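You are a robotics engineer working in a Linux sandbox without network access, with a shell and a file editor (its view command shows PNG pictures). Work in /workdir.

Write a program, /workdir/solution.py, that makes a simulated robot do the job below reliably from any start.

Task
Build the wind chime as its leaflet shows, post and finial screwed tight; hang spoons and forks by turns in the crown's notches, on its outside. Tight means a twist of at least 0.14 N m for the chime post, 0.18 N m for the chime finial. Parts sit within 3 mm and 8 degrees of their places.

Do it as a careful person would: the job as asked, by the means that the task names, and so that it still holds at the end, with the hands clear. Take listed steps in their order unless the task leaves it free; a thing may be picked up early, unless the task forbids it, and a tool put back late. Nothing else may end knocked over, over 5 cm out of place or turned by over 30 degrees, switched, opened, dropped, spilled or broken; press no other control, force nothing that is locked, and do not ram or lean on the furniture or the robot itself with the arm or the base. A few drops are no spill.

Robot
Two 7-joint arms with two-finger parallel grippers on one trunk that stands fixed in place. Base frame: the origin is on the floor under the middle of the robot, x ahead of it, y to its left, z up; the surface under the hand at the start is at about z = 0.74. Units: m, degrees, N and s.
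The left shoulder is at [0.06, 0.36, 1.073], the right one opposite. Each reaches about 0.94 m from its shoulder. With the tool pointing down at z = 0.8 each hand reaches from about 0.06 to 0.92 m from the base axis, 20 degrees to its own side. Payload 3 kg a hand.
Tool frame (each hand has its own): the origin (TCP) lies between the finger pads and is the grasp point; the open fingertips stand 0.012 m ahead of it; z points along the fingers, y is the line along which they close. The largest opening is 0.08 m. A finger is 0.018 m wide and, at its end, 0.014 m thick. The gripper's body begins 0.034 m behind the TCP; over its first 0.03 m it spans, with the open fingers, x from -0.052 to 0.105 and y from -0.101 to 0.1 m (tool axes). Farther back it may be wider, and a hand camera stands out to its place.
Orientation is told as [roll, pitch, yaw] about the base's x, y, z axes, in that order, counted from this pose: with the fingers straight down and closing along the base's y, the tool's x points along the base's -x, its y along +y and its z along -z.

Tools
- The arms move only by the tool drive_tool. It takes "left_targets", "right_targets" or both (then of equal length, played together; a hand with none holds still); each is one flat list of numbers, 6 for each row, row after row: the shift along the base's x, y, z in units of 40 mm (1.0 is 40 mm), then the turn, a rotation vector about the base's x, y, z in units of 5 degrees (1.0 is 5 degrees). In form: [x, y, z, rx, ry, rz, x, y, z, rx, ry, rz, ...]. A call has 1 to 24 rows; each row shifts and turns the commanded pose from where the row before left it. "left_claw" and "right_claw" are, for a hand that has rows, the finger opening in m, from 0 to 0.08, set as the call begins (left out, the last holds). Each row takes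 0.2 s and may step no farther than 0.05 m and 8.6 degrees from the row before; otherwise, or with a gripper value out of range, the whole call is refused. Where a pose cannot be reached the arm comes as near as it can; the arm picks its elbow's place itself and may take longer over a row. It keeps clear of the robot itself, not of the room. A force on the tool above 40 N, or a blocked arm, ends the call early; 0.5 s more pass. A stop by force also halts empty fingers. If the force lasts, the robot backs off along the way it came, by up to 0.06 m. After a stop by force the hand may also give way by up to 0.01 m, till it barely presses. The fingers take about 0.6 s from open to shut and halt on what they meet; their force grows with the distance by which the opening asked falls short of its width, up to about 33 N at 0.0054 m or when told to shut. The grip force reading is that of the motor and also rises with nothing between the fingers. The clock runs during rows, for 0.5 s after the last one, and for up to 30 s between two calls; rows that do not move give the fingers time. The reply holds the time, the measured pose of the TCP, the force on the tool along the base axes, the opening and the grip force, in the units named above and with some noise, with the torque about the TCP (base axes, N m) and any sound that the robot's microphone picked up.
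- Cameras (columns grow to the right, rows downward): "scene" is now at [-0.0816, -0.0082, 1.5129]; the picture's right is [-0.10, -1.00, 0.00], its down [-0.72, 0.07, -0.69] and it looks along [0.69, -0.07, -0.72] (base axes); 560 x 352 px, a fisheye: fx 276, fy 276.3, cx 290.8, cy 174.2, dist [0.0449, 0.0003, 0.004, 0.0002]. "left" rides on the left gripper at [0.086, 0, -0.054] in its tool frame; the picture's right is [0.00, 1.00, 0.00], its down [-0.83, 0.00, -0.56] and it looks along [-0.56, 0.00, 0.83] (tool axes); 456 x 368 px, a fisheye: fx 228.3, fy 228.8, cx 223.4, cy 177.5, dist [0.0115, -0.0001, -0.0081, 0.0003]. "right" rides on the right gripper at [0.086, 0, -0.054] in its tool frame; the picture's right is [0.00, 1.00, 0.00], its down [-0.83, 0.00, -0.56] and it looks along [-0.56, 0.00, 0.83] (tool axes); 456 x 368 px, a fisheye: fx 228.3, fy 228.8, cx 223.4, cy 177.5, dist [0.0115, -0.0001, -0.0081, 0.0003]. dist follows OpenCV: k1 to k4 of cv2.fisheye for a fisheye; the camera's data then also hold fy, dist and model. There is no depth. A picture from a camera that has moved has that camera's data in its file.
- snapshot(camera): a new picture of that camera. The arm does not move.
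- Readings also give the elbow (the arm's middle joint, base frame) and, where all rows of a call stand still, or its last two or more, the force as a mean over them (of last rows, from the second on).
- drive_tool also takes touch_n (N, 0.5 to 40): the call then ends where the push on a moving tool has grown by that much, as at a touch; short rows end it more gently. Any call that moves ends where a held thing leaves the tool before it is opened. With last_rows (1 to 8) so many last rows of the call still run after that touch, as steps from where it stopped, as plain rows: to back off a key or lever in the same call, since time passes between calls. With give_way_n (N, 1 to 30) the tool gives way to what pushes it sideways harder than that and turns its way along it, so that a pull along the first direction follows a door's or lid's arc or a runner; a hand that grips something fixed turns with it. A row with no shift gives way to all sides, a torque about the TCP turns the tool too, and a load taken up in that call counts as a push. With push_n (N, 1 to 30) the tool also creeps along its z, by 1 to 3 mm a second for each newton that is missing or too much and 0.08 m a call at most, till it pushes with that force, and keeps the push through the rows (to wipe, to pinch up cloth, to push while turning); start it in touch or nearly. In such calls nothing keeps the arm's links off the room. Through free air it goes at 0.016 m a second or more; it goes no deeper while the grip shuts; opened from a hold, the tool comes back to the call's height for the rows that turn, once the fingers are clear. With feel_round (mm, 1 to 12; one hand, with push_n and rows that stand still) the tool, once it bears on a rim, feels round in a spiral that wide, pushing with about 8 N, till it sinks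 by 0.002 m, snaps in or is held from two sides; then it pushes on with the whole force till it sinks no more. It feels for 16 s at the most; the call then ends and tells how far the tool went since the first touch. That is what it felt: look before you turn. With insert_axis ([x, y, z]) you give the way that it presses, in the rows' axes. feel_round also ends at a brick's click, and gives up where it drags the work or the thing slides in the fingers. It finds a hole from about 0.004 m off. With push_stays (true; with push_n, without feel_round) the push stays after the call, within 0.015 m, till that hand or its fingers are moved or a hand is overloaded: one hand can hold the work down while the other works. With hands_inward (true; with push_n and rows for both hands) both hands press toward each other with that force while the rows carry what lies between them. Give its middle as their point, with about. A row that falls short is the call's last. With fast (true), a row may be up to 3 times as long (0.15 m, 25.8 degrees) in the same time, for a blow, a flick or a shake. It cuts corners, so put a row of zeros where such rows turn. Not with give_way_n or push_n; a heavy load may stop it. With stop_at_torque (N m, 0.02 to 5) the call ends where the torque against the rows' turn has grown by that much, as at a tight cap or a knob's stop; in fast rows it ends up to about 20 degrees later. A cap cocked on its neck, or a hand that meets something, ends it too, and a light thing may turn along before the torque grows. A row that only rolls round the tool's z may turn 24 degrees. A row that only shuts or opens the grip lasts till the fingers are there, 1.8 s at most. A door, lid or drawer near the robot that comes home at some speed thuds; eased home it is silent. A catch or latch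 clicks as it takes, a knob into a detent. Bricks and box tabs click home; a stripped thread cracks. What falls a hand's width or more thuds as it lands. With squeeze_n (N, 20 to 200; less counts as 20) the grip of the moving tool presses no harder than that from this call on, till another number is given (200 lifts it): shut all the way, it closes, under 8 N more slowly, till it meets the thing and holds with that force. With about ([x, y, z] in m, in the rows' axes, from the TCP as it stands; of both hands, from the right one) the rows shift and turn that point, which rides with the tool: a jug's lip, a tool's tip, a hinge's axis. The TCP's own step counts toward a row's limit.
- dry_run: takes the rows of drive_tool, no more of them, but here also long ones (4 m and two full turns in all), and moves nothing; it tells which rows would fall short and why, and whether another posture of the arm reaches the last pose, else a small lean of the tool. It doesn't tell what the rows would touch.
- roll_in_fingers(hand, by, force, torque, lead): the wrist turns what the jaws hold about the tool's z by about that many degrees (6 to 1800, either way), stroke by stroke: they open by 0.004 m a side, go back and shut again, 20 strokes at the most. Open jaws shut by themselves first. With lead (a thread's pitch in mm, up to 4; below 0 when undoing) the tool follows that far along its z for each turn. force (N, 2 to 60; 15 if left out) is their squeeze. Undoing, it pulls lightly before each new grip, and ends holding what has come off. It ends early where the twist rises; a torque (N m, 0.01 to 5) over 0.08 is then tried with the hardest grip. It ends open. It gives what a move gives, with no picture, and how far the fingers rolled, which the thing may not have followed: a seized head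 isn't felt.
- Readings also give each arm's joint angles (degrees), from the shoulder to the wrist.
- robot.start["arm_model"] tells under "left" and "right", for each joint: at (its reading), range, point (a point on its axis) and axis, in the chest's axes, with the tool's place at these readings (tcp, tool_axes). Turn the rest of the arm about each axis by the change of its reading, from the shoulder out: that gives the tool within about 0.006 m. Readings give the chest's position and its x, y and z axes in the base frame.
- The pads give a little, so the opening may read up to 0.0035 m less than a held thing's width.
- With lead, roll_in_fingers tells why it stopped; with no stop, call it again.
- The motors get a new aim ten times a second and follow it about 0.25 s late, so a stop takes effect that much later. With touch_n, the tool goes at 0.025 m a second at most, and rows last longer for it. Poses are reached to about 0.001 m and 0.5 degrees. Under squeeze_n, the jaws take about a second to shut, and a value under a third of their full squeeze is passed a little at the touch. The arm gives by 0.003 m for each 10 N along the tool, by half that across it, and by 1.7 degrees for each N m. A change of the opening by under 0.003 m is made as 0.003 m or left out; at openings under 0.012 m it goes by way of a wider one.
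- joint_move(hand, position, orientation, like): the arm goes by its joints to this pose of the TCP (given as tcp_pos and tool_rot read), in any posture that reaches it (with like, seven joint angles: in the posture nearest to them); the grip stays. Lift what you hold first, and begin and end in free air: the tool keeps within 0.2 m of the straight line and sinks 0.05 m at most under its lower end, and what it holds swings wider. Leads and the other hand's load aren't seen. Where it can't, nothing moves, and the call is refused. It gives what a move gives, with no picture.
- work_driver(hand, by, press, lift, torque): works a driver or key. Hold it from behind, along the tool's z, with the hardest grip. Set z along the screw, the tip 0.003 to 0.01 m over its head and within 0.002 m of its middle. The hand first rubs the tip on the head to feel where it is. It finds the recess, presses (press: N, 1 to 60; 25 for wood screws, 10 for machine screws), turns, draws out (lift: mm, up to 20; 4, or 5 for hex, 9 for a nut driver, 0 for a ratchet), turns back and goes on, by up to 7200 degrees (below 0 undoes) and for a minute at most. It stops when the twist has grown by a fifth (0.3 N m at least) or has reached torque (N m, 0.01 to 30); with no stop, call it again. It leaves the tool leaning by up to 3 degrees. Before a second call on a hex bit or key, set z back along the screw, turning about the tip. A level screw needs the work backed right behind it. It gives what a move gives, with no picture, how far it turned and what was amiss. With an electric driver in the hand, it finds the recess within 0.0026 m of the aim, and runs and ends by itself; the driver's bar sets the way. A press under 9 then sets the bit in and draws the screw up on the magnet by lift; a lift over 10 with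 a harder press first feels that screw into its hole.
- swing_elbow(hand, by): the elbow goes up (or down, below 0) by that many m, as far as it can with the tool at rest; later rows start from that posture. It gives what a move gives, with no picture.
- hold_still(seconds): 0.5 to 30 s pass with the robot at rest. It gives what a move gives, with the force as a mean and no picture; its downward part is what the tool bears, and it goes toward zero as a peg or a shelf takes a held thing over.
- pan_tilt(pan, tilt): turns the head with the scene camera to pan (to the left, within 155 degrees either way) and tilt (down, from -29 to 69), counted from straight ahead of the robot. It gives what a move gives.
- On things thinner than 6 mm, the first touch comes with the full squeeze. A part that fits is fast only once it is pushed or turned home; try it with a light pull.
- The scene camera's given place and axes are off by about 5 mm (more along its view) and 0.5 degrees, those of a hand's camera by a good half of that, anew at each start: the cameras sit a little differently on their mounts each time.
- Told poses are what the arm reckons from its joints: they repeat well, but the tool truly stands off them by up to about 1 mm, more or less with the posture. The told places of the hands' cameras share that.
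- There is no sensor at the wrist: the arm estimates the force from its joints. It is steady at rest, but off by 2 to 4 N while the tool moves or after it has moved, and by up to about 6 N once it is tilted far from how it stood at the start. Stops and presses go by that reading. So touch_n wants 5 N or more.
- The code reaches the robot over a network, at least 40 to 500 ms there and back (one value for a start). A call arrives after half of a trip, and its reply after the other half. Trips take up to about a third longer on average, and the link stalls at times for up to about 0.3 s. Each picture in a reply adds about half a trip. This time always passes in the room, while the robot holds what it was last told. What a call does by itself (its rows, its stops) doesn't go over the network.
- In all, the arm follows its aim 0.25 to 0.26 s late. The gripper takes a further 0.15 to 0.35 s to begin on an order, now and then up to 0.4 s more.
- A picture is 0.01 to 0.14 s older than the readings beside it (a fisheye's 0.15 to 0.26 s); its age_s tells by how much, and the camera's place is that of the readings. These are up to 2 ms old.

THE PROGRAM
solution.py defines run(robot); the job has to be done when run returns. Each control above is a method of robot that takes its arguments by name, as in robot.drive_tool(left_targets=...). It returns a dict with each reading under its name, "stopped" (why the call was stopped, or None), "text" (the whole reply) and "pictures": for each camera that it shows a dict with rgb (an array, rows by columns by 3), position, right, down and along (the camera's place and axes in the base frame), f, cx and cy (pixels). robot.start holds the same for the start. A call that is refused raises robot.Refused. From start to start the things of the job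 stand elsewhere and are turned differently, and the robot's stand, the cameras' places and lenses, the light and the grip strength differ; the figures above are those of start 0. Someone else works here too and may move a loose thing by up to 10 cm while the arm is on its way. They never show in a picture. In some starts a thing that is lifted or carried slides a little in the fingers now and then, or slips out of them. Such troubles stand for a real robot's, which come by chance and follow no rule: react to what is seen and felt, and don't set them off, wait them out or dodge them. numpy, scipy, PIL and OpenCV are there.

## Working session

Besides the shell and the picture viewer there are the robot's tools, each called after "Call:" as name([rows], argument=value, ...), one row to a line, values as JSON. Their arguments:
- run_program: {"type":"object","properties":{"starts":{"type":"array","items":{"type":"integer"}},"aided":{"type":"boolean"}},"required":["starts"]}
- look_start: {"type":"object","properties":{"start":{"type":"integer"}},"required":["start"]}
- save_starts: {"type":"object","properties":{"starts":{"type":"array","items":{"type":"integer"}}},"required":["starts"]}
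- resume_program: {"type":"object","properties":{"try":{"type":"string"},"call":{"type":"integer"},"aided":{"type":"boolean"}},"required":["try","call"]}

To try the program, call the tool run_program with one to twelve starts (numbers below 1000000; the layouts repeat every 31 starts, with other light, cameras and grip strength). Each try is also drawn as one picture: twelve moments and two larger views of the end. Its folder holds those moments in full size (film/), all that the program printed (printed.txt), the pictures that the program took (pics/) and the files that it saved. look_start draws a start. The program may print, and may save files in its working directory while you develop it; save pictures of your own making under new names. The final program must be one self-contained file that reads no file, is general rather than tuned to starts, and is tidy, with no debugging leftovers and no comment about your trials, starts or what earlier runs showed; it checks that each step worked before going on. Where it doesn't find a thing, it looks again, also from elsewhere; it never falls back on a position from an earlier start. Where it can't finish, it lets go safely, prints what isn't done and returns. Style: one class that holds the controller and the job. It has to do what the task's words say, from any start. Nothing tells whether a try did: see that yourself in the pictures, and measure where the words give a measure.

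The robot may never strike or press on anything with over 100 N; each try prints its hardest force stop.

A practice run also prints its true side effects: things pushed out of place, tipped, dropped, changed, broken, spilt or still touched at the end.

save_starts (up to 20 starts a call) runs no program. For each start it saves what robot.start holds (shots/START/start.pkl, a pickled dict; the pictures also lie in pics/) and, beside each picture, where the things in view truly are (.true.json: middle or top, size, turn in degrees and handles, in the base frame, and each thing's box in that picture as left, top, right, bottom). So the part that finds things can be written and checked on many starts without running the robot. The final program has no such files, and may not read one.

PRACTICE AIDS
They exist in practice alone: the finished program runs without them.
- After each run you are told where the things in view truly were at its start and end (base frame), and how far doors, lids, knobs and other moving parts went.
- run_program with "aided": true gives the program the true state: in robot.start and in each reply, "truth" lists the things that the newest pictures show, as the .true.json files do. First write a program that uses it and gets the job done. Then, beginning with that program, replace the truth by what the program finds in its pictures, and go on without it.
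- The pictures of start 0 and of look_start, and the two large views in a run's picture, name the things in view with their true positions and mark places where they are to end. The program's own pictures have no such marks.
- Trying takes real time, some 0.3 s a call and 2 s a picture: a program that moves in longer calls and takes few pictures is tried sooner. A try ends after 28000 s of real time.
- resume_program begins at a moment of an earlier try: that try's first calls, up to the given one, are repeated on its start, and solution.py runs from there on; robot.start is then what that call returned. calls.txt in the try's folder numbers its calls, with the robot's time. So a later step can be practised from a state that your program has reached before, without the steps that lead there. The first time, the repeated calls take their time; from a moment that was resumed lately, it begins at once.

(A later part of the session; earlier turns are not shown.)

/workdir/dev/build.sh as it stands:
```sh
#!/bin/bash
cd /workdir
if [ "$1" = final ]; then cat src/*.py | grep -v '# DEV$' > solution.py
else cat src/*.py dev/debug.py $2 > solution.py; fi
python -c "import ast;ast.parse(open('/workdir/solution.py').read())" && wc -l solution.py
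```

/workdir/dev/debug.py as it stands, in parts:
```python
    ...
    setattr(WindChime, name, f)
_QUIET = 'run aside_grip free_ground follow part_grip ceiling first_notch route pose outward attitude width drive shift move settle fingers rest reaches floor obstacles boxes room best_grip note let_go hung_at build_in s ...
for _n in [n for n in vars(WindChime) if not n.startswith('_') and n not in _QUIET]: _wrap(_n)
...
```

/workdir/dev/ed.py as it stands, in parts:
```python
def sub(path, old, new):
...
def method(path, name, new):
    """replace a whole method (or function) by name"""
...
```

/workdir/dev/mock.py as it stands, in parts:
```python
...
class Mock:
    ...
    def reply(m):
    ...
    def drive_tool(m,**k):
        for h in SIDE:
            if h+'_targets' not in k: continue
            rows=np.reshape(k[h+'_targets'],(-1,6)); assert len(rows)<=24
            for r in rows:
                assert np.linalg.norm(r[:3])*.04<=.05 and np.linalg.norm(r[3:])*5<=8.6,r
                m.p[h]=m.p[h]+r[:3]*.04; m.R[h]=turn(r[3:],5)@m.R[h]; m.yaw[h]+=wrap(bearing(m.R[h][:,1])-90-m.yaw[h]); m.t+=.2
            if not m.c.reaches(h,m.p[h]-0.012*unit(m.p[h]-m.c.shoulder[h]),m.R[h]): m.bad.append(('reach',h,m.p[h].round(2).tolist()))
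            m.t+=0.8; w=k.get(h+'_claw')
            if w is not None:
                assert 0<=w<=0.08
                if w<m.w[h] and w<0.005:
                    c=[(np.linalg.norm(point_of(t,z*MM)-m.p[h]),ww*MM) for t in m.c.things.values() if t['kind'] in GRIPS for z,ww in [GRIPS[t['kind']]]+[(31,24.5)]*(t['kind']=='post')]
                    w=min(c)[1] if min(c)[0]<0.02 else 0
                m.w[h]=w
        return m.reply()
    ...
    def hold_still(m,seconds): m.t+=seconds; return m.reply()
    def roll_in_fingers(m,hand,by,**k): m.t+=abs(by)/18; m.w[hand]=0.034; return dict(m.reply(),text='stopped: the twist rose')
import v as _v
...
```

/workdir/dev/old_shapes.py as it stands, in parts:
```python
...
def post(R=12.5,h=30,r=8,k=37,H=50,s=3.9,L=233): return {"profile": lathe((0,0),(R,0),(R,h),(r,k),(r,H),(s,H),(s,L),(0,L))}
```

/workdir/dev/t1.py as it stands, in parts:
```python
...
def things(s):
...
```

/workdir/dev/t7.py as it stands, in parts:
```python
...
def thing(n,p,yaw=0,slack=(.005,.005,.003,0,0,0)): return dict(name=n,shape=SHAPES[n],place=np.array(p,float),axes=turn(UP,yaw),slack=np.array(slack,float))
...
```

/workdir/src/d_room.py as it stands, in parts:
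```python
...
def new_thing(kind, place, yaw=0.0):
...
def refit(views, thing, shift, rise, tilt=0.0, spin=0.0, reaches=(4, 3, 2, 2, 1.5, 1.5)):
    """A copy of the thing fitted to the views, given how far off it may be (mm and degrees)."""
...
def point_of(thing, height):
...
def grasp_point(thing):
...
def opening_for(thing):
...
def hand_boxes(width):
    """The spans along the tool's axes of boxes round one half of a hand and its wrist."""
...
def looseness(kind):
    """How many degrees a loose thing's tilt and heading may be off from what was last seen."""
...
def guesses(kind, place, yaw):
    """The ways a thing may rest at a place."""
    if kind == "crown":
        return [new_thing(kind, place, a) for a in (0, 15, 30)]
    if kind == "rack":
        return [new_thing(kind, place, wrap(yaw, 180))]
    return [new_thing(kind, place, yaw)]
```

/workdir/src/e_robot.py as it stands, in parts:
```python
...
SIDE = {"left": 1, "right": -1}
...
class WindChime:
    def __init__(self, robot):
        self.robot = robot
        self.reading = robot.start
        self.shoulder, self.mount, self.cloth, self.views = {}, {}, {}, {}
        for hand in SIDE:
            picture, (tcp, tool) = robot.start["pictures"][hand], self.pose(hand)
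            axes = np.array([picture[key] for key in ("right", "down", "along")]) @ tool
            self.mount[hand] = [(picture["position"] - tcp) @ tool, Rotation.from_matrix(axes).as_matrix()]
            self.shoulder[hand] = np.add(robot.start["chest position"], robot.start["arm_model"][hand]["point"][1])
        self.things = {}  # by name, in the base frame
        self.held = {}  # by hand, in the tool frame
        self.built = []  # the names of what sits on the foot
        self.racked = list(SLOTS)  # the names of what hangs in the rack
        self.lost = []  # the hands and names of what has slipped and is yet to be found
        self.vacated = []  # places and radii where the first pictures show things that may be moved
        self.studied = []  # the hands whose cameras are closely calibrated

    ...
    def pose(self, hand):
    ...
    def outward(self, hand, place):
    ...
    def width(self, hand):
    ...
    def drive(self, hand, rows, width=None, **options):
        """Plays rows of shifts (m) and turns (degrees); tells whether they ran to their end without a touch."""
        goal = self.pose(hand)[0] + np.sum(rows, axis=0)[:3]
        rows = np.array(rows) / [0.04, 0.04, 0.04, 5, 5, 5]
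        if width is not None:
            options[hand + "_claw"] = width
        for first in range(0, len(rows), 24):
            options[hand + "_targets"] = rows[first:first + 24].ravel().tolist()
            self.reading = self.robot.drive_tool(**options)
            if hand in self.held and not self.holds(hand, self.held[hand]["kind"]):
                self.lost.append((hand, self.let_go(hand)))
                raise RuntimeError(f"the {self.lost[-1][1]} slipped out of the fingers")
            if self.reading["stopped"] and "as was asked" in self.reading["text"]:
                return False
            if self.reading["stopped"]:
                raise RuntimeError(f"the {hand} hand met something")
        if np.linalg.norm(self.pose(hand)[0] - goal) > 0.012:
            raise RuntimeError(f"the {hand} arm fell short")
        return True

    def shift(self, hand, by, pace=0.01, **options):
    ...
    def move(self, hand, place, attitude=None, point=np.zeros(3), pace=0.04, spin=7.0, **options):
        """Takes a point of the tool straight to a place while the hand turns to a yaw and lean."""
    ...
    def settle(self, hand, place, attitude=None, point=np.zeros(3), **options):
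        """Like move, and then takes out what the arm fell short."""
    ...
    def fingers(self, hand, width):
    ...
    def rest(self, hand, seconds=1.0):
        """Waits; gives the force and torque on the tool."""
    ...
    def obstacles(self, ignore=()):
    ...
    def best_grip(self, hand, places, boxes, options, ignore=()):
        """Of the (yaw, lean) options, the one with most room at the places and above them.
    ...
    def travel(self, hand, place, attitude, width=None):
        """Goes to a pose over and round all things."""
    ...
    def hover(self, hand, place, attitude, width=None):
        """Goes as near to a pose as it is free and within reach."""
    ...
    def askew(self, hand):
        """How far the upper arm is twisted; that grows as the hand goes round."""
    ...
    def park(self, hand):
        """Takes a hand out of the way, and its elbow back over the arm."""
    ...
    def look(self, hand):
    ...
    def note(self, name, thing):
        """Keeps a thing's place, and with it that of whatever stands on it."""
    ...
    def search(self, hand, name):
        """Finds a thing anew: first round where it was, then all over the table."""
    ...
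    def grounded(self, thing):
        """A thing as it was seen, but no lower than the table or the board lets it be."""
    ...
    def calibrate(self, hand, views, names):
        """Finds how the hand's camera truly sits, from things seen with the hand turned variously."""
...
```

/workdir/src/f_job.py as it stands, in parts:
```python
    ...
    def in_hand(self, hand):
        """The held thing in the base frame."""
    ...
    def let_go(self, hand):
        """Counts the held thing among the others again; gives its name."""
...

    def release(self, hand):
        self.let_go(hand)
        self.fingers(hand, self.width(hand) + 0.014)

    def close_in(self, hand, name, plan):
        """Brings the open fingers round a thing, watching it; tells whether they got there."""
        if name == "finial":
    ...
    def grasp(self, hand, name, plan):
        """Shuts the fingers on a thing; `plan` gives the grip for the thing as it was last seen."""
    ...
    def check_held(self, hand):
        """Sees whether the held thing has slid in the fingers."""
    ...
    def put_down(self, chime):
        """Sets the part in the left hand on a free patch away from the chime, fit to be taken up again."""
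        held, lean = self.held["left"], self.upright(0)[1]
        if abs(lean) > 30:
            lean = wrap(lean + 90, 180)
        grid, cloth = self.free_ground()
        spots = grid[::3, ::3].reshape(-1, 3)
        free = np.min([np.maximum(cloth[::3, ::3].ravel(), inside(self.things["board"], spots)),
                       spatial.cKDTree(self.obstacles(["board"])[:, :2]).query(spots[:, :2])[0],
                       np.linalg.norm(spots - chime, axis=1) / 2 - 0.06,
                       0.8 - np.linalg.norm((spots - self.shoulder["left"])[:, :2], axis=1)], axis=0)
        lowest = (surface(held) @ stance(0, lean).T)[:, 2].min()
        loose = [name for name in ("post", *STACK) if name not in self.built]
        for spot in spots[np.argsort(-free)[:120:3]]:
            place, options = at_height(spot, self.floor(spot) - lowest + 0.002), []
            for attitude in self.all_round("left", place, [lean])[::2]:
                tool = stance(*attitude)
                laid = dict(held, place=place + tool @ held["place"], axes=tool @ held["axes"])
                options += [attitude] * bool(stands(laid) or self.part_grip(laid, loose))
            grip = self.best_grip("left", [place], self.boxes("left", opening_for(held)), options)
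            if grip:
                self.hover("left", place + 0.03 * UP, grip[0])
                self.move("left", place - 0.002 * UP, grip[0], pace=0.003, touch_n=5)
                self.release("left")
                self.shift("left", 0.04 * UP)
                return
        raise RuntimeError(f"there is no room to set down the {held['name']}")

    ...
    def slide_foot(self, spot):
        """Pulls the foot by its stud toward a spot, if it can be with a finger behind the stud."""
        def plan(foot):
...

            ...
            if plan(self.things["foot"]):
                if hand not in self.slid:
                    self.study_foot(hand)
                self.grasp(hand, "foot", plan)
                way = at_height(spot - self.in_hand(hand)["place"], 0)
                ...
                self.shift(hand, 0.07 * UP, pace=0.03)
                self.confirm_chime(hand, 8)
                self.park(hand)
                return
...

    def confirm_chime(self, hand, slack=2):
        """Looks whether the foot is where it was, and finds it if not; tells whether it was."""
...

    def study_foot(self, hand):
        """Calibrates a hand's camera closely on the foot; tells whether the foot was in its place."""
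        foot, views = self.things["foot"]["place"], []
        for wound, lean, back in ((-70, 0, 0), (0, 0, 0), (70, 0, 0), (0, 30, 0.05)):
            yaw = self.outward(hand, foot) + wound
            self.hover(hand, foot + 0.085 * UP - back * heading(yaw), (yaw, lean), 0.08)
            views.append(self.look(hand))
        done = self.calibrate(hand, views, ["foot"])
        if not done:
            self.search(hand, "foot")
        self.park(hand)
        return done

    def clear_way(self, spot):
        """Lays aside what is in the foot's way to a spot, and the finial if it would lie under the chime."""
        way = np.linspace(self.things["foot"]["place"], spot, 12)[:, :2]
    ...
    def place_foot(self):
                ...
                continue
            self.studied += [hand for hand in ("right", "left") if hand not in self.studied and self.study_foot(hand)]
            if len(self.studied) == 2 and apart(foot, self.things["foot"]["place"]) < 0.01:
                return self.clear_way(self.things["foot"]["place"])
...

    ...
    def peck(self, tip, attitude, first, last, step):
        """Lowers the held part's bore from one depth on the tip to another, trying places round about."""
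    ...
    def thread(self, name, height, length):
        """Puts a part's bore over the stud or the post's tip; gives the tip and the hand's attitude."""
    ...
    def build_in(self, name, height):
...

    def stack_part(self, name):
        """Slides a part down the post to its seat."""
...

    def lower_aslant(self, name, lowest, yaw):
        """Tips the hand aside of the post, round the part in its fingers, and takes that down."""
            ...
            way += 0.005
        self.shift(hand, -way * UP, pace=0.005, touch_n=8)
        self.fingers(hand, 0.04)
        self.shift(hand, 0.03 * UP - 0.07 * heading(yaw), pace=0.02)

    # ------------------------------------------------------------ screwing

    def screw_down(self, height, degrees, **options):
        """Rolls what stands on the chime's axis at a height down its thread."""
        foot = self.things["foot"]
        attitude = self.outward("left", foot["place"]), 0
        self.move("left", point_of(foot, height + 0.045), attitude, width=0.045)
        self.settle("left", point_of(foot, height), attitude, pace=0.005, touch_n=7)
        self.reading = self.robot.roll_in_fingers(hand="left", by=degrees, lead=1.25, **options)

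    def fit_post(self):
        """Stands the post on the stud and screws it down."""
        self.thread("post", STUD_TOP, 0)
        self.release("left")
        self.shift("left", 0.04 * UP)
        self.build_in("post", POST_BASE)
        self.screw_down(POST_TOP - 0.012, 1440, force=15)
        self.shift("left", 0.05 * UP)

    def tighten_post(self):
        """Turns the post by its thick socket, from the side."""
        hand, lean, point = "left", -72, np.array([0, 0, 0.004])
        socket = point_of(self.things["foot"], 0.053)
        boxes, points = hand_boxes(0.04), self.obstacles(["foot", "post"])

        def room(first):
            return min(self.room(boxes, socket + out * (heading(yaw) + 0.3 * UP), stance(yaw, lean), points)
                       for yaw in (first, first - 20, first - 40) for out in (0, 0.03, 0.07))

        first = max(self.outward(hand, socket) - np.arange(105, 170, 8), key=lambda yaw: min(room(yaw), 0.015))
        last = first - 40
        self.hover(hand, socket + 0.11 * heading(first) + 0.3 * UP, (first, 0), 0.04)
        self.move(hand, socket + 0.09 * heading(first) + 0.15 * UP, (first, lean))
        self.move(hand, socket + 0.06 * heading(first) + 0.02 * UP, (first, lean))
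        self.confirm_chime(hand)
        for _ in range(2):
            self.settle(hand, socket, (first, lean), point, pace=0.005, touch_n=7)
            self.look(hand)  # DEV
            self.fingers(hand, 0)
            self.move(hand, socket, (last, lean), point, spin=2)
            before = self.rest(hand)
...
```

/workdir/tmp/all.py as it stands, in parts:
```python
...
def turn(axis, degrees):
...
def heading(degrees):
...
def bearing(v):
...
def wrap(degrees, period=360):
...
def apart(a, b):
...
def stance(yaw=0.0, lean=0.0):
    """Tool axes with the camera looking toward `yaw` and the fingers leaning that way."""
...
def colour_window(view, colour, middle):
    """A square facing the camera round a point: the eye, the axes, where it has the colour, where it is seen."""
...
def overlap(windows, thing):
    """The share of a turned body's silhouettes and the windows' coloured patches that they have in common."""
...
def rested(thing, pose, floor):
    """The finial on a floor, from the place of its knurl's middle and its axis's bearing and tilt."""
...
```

```bash
cd /workdir
cd dev; python - <<'E'
from ed import *
sub('e_robot.py','''if self.reading["stopped"] and "as was asked" in self.reading["text"]:''','''if "asked" in (self.reading["stopped"] or ""):''')
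sub('f_job.py','''                if hand not in self.slid:
                    self.study_foot(hand)
''','''                self.study_foot(hand)
''')
method('f_job.py','study_foot','''
    def study_foot(self, hand):
        """Calibrates a hand's camera closely on the foot, unless that is done."""
        if hand in self.studied:
            return
        foot, views = self.things["foot"]["place"], []
        for wound, lean, back in ((-70, 0, 0), (0, 0, 0), (70, 0, 0), (0, 30, 0.05)):
            yaw = self.outward(hand, foot) + wound
            self.hover(hand, foot + 0.085 * UP - back * heading(yaw), (yaw, lean), 0.08)
            views.append(self.look(hand))
        if self.calibrate(hand, views, ["foot"]):
            self.studied.append(hand)
        else:
            self.search(hand, "foot")
''')
sub('f_job.py','''            self.studied += [hand for hand in ("right", "left") if hand not in self.studied and self.study_foot(hand)]
''','''            for hand in ("right", "left"):
                self.study_foot(hand)
                self.park(hand)
''')
method('f_job.py','stack_part','''
    def find_on_post(self, hand, name):
        """Looks for a part at its seat and where it may catch above; tells whether it is on the post."""
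        foot, kind, seat = self.things["foot"], name.split()[0], STACK[name] * MM
        yaw = self.outward(hand, foot["place"])
        self.hover(hand, point_of(foot, POST_TOP + 0.02) - 0.05 * heading(yaw), (yaw, 0), 0.08)
        view = self.look(hand)
        fits = [refit([view], guess, 0.7, 3, 0, looseness(kind)[1], (5, 4, 3, 2, 2))
                for height in (seat, POST_TOP - 0.012, POST_TOP) for guess in guesses(kind, point_of(foot, height), 0)]
        part = max(fits, key=lambda thing: thing["support"])
        print("  seat", name, ((part["place"] - point_of(foot, seat)) * 1000).round(1), [round(t["support"], 2) for t in fits])  # DEV
        if part["support"] > 0.45:
            self.things[name] = part
            if abs(part["place"][2] - point_of(foot, seat)[2]) < 0.003:
                self.build_in(name, seat)
        return part["support"] > 0.45

    def stack_part(self, name):
        """Slides a part down the post to its seat."""
        if name in self.built:
            return
        seat = STACK[name] * MM
        tip, attitude = self.thread(name, POST_TOP, min(POST_TOP - seat, 0.06))
        self.peck(tip, attitude, 0.007, 0.017, 0.0005)
        drop = self.in_hand("left")["place"][2] - (tip[2] - POST_TOP + seat) - 0.002
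        way = min(drop, self.pose("left")[0][2] - tip[2] + 0.028)
        self.press("left", -way * UP)
        if drop - way > 0.06:
            self.lower_aslant(name, seat + TABLE + 0.025, attitude[0] - 75)
        else:
            self.release("left")
            self.shift("left", (tip[2] + 0.03 - self.pose("left")[0][2]) * UP)
        self.lost.append(("left", name))
        self.find_lost()
        if name not in self.built:
            raise RuntimeError(f"the {name} is not on its seat")
''')
sub('f_job.py','''        self.press("left", -way * UP)
''','''        self.shift("left", -way * UP, pace=0.004, touch_n=10)
''')
sub('f_job.py','''        self.let_go(hand)
        self.move(hand, pivot, attitude''','''        self.lost.append((hand, self.let_go(hand)))
        self.move(hand, pivot, attitude''')
sub('f_job.py','''        self.shift(hand, -way * UP, pace=0.005, touch_n=8)
''','''        self.shift(hand, -way * UP, pace=0.005, touch_n=12)
''')
sub('f_job.py','''            self.release("left")
            self.shift("left", (tip[2] + 0.03 - self.pose("left")[0][2]) * UP)
        self.lost.append(("left", name))
''','''            self.lost.append(("left", self.release("left")))
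            self.shift("left", (tip[2] + 0.03 - self.pose("left")[0][2]) * UP)
''')
method('f_job.py','release','''
    def release(self, hand):
        name = self.let_go(hand)
        self.fingers(hand, self.width(hand) + 0.014)
        return name
''')
s=open('/workdir/src/f_job.py').read()
i=s.index('    # ------------------------------------------------------------ screwing')
s=s[:i]+'''    # ------------------------------------------------------------ screwing

    def straddle(self, height):
        """Brings the open fingers down round what stands on the chime's axis at a height."""
        foot = self.things["foot"]
        attitude = self.outward("left", foot["place"]), 0
        self.travel("left", point_of(foot, height + 0.045), attitude, 0.045)
        if not self.settle("left", point_of(foot, height), attitude, pace=0.005, touch_n=7):
            raise RuntimeError("something is in the way over the chime")

    def roll(self, name, degrees):
        """Screws down what is between the fingers; tells whether its twist has risen."""
        self.reading = self.robot.roll_in_fingers(hand="left", by=degrees, force=15, lead=1.25)
        if "nothing" in (self.reading["stopped"] or ""):
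            self.built.remove(name)
            self.lost.append(("left", name))
            raise RuntimeError(f"the {name} has fallen off")
        return bool(self.reading["stopped"])

    def fit_post(self):
        """Stands the post on the stud and screws it down by its shaft."""
        if "post" not in self.built:
            self.thread("post", STUD_TOP, 0)
            self.release("left")
            self.build_in("post", POST_BASE)
        for _ in range(3):
            self.straddle(POST_TOP - 0.012)
            self.roll("post", 600)
            self.shift("left", 0.05 * UP)
            if _ and self.post_is_down():
                return
        raise RuntimeError("the post does not go down its thread")

    def post_is_down(self):
        return True

    def tighten_post(self):
        """Turns the post by its thick socket, from the side."""
        hand, lean, point = "left", -72, np.array([0, 0, 0.004])
        if self.askew(hand) > 35:
            self.park(hand)
        socket = point_of(self.things["foot"], 0.053)
        boxes, points = hand_boxes(0.04), self.obstacles(["foot", "post"])

        def room(first):
            return min(self.room(boxes, socket + out * (heading(yaw) + 0.3 * UP), stance(yaw, lean), points)
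                       for yaw in (first, first - 20, first - 40) for out in (0, 0.03, 0.07))

        first = max(self.outward(hand, socket) - np.arange(105, 170, 8), key=lambda yaw: min(room(yaw), 0.015))
        last = first - 30
        self.hover(hand, socket + 0.11 * heading(first) + 0.3 * UP, (first, 0), 0.04)
        self.move(hand, socket + 0.09 * heading(first) + 0.15 * UP, (first, lean))
        self.move(hand, socket + 0.06 * heading(first) + 0.02 * UP, (first, lean))
        if not self.chime_in_place(hand):
            raise RuntimeError("the chime has been moved")
        for _ in range(2):
            if not self.settle(hand, socket, (first, lean), point, pace=0.005, touch_n=9):
                raise RuntimeError("something is in the way of the post's socket")
            self.look(hand)  # DEV
            self.fingers(hand, 0)
            if abs(self.width(hand) - 0.0245) > 0.003:
                raise RuntimeError("the fingers miss the post's socket")
            self.move(hand, socket, (last, lean), point, spin=2)
            before = self.rest(hand)  # DEV
            self.fingers(hand, 0.04)
            print("twist", before, self.rest(hand))  # DEV
        self.move(hand, socket + 0.07 * heading(last) + 0.03 * UP, (last, lean))
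        self.look(hand)  # DEV
        self.move(hand, socket + 0.1 * heading(last) + 0.2 * UP, (last, lean))
        self.move(hand, socket + 0.11 * heading(first) + 0.3 * UP, (first, 0))

    def fit_finial(self):
        """Sets the finial on the post and screws it down."""
        seat = STACK["finial"] * MM
        if "finial" not in self.built:
            tip, attitude = self.thread("finial", POST_TOP, 0.012)
            self.shift("left", -0.004 * UP, pace=0.001, touch_n=5)
            print("  sunk", (tip - self.in_hand("left")["place"]) * 1000)  # DEV
            self.release("left")
            self.shift("left", -0.05 * self.pose("left")[1][:, 2])
            self.things["finial"]["axes"] = np.eye(3)
            self.build_in("finial", seat)
        self.straddle(seat + 0.018)
        if not any(self.roll("finial", 1080) for _ in range(4)):
            raise RuntimeError("the finial does not go down its thread")
        self.shift("left", 0.05 * UP)
        self.look("left")  # DEV

    def tighten_finial(self):
        """Turns the finial with the hardest grip till the fingers slip or the chime turns along."""
        for _ in range(3):
            self.straddle(STACK["finial"] * MM + 0.012)
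            self.fingers("left", 0)
            self.drive("left", [[0, 0, 0, 0, 0, -1.5]] * 10)
            tight = not self.drive("left", [[0] * 6], 0.036) or False
            self.drive("left", [[0] * 6] * 3)
            self.fingers("left", 0)
            tight = not self.drive("left", [[0, 0, 0, 0, 0, -1.5]] * 10, stop_at_torque=0.22)
            self.fingers("left", 0.045)
            self.shift("left", 0.05 * UP)
            self.look("left")  # DEV
            print("twist finial", tight)  # DEV
            if tight:
                break
        self.park("left")

    # ------------------------------------------------------------ hanging the cutlery

    def first_notch(self):
        """The right hand's yaw from which on its wrist can serve eight notches."""
        return self.outward("right", self.things["foot"]["place"]) - 112.5

    def count_notches(self):
        """Sees how the crown is turned, and gives the spoons every other notch and the forks those between."""
        if not self.find_on_post("right", "crown"):
            raise RuntimeError("the crown is not to be seen")
        first = self.first_notch()
        first += wrap(bearing(self.things["crown"]["axes"][:, 0]) - first, 45)
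        self.notches = {name: first + 45 * k for name, k in zip(SLOTS, (1, 3, 5, 7, 0, 2, 4, 6))}

    def hung_at(self, name):
        """A spoon or fork as it hangs in its notch."""
        crown, yaw = self.things["crown"], self.notches[name]
        drift = wrap(bearing(crown["axes"][:, 0]) - yaw, 45)
        self.notches = {other: notch + drift for other, notch in self.notches.items()}
        return new_thing(name.split()[0], crown["place"] - 0.0745 * heading(yaw + drift) + 0.0357 * UP, yaw + drift)

    def unhook(self, name):
        """Takes a spoon or fork off its rail."""
        def plan(thing):
            options = [(bearing(thing["axes"][:, 0]), lean) for lean in (0, 4, 8, 12, 18, 24)]
            return self.best_grip("right", [grasp_point(thing)], hand_boxes(opening_for(thing)), options, [name])

        self.grasp("right", name, plan)
        self.racked.remove(name)
        self.shift("right", 0.016 * UP, pace=0.004)
        self.shift("right", -0.018 * heading(self.attitude("right")[0]), pace=0.005)
        self.shift("right", 0.04 * UP, pace=0.02)

    def hang(self, name):
        """Hooks a spoon or fork into its notch."""
        hand = "right"
        if hand not in self.held:
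            self.unhook(name)
        views, lean = [], self.held[hand]["lean"]
        inward = np.sign(wrap(self.notches[name] - self.outward(hand, self.things["foot"]["place"])))
        for out, rise, aside in ((0.028, 0.025, 0.03 * inward), (0.021, 0.021, 0)):
            goal = self.hung_at(name)
            attitude = self.notches[name], lean
            place = goal["place"] - stance(*attitude) @ self.held[hand]["place"] + goal["axes"] @ (-out, aside, rise)
            if views:
                self.move(hand, place, attitude, pace=0.015)
            else:
                self.hover(hand, place, attitude)
            views.append(self.look(hand))
            crown = refit(views, self.things["crown"], 2, 1, 0.3, 4, (6, 5, 4, 3, 2, 1.5))
            print("  crown", crown["place"], round(bearing(crown["axes"][:, 0]), 1), round(crown["support"], 2))  # DEV
            if crown["support"] < 0.4:
                self.lost += [(hand, "crown"), (hand, "foot")]
                raise RuntimeError("the crown is not where it was")
            self.things["crown"] = crown
        self.check_held(hand)
        goal = self.hung_at(name)
        hook = point_of(self.held[hand], -0.03)
        self.settle(hand, point_of(goal, -0.03) + 0.019 * UP, (self.notches[name], lean), hook, pace=0.005)
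        self.shift(hand, -0.0195 * UP, pace=0.002, touch_n=5)
        print("  hook", (self.in_hand(hand)["place"] - goal["place"]) @ goal["axes"] * 1000)  # DEV
        self.release(hand)
        self.shift(hand, 0.03 * UP - 0.01 * heading(self.notches[name]))
        hung = refit([self.look(hand)], goal, 1.5, 1.5, 3, 3)
        print("  hung", (hung["place"] - goal["place"]) @ goal["axes"] * 1000, hung["axes"][:, 2], round(hung["support"], 2))  # DEV
        self.things[name] = goal
        self.built.append(name)

    # ------------------------------------------------------------ the whole job

    def find_lost(self):
        """Looks for what has left the fingers or was not in its place."""
        while self.lost:
            hand, name = self.lost[-1]
            near = apart(self.things[name]["place"], self.things["foot"]["place"]) < 0.02
            if not (name in STACK and (near or name in self.built) and self.find_on_post(hand, name)):
                self.search(hand, name)
            self.lost.pop()

    def recover(self):
        """After a mishap: takes the hands clear, sets down a part that is still held, and looks for what is lost."""
        for hand in SIDE:
            if hand in self.held:
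                self.shift(hand, 0.03 * UP, pace=0.005, touch_n=10)
            elif self.room(hand_boxes(0.08), *self.pose(hand), self.obstacles()) < 0.02:
                self.fingers(hand, min(max(self.width(hand), 0.04), 0.08))
                self.shift(hand, -0.05 * self.pose(hand)[1][:, 2], pace=0.005, touch_n=10)
        if "left" in self.held and self.held["left"]["kind"] not in ("post", "tube"):
            self.put_down(self.things["foot"]["place"])
        for hand in SIDE:
            self.park(hand)
        self.find_lost()

    def attempt(self, step, *arguments):
        """Tries a step up to four times; tells whether it worked."""
        for again in range(4):
            try:
                if again:
                    self.recover()
                step(*arguments)
                return True
            except (RuntimeError, self.robot.Refused) as trouble:
                print("Trouble:", trouble)
        return False

    def run(self):
        steps = [("find the parts", self.survey), ("place the foot", self.place_foot),
                 ("screw on the post", self.fit_post), ("tighten the post", self.tighten_post),
                 *((f"put on the {name}", self.stack_part, name) for name in list(STACK)[:-1]),
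                 ("screw on the finial", self.fit_finial), ("tighten the finial", self.tighten_finial),
                 ("find the notches", self.count_notches), *((f"hang {name}", self.hang, name) for name in SLOTS),
                 ("take the hand clear", self.park, "right")]
        while steps and self.attempt(*steps[0][1:]):
            steps.pop(0)
        if steps:
            print("Not done:", ", ".join(step[0] for step in steps))


def run(robot):
    WindChime(robot).run()
'''
open('/workdir/src/f_job.py','w').write(s)
method('f_job.py','confirm_chime','''
    def chime_in_place(self, hand, slack=2):
        """Looks whether the foot is within some millimetres of where it was; counts it as lost if not."""
        foot = dict(self.things["foot"], behind=[self.things[name] for name in self.built if name in STACK])
        foot = refit([self.look(hand)], foot, slack, 0.1, reaches=(slack + 3, slack + 1, 4, 3, 2, 2))
        print("  chime", foot["place"], round(foot["support"], 2))  # DEV
        if foot["support"] < 0.4:
            self.lost.append((hand, "foot"))
        elif slack > 2:
            self.note("foot", self.grounded(dict(foot, behind=[])))
        return foot["support"] >= 0.4
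''')
sub('f_job.py','''                self.confirm_chime(hand, 8)
''','''                self.chime_in_place(hand, 8)
                self.find_lost()
''')
sub('f_job.py','''            self.drive("left", [[0, 0, 0, 0, 0, -1.5]] * 10)
            tight = not self.drive("left", [[0] * 6], 0.036) or False
            self.drive("left", [[0] * 6] * 3)
''','''            self.drive("left", [[0, 0, 0, 0, 0, -1.5]] * 10)
            self.fingers("left", 0.036)
''')
sub('e_robot.py','''        self.studied = []''','''        self.notches = {}  # for each spoon and fork, the yaw at which the right hand hooks it on
        self.studied = []''')
sub('d_room.py','for a in (0, 15, 30)]','for a in (0, 9, 18, 27, 36)]')
sub('/workdir/dev/debug.py',"'run aside_grip","'run askew grounded aside_grip")
sub('/workdir/dev/mock.py',"    def roll_in_fingers(m,hand,by,**k): m.t+=abs(by)/18; m.w[hand]=0.034; return dict(m.reply(),text='stopped: the twist rose')","    def roll_in_fingers(m,hand,by,**k): m.t+=abs(by)/18; m.w[hand]=0.034; return dict(m.reply(),stopped='it turns too hard')")
sub('/workdir/dev/mock.py',"[(31,24.5)]*(t['kind']=='post')]","[(31,24.5)]*(t['kind']=='post')]")
E
timeout 500 python mock.py -kTrouble 0 3 4 5 7 12
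```

```text
Traceback (most recent call last):
  File "/workdir/dev/mock.py", line 70, in <module>
    with contextlib.redirect_stdout(o): m=trial(s)
                                          ~~~~~^^^
  File "/workdir/dev/mock.py", line 55, in trial
    m=Mock(s); c=WindChime(m); m.c=c
  File "/workdir/dev/mock.py", line 24, in __init__
    m.start=T.start(s); m.W,m.edge=world(s); m.t=0; m.calls=0; m.bad=[]
                                   ~~~~~^^^
  File "/workdir/dev/mock.py", line 17, in world
    W['finial']=dict(new_thing('finial',[0,0,0]),**FIN[s%31]) if s%31 in FIN else rested(dict(new_thing('finial',[0,0,0]),axes=turn(heading(45*s),(90,119,119)[s%3])),cr+[-0.24,-0.05,0],TABLE)
                                                                                  ~~~~~~^^^^^^^^^^^^^^^^^^^^^^^^^^^^^^^^^^^^^^^^^^^^^^^^^^^^^^^^^^^^^^^^^^^^^^^^^^^^^^^^^^^^^^^^^^^^^^^^^^^^^^^
  File "/workdir/tmp/all.py", line 357, in rested
    axes = turn(UP, pose[2]) @ turn([0, 1, 0], pose[3])
                                               ~~~~^^^
IndexError: index 3 is out of bounds for axis 0 with size 3
```

```bash
cd /workdir/dev; python - <<'E'
from ed import *
sub('/workdir/dev/mock.py',"rested(dict(new_thing('finial',[0,0,0]),axes=turn(heading(45*s),(90,119,119)[s%3])),cr+[-0.24,-0.05,0],TABLE)","rested(new_thing('finial',[0,0,0]),(*(cr+[-0.24,-0.05,0])[:2],45*s,(90,119,119)[s%3]),TABLE)")
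method('f_job.py','post_is_down','')
method('f_job.py','fit_post','''
    def fit_post(self):
        """Stands the post on the stud, screws it down by its shaft and tightens it."""
        if "post" not in self.built:
            self.thread("post", STUD_TOP, 0)
            self.release("left")
            self.shift("left", 0.04 * UP)
            self.build_in("post", POST_BASE)
        self.straddle(POST_TOP - 0.012)
        self.roll("post", 1150)
        self.shift("left", 0.05 * UP)
        self.tighten_post()
''')
sub('f_job.py','''        self.look(hand)  # DEV
        self.move(hand, socket + 0.1 * heading(last) + 0.2 * UP, (last, lean))
        self.move(hand, socket + 0.11 * heading(first) + 0.3 * UP, (first, 0))
''','''        view = self.look(hand)
        foot, post = (refit([view], self.things[name], 2, 3) for name in ("foot", "post"))
        print("  post", (post["place"] - point_of(foot, POST_BASE)) * 1000, round(foot["support"], 2), round(post["support"], 2))  # DEV
        self.move(hand, socket + 0.1 * heading(last) + 0.2 * UP, (last, lean))
        self.move(hand, socket + 0.11 * heading(first) + 0.3 * UP, (first, 0))
''')
sub('f_job.py','''        self.shift("left", 0.05 * UP)
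        self.look("left")  # DEV

''','''        self.shift("left", 0.05 * UP)
        self.finial_gap()
        self.tighten_finial()

    def finial_gap(self):
        """Sees how far the finial stands above its seat."""
        seat = point_of(self.things["foot"], STACK["finial"] * MM)
        window = colour_window(self.look("left"), "brass", seat + 0.016 * UP)
        fits = [(overlap([window], new_thing("finial", seat + gap * UP)), gap) for gap in np.arange(-3, 13) * MM]
        print("  gap", max(fits))  # DEV
        return max(fits)[1]

''')
sub('f_job.py','''            self.look("left")  # DEV
            print("twist finial", tight)  # DEV
''','''            self.finial_gap()
            print("twist finial", tight)  # DEV
''')
sub('f_job.py','''                 ("screw on the post", self.fit_post), ("tighten the post", self.tighten_post),
''','''                 ("screw on the post", self.fit_post),
''')
sub('f_job.py','''("screw on the finial", self.fit_finial), ("tighten the finial", self.tighten_finial),''','''("screw on the finial", self.fit_finial),''')
sub('f_job.py','last = first - 30','last = first - 40')
E
timeout 550 python mock.py -kTrouble 0 3 4 5 7 12; ./build.sh dev
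```

```text
0 t1138 n440 cpu2  
3 t1151 n441 cpu2  
4 t1134 n436 cpu2  
5 t1141 n441 cpu4  
7 t1154 n444 cpu3  
12 t1172 n455 cpu4  
1588 solution.py
```

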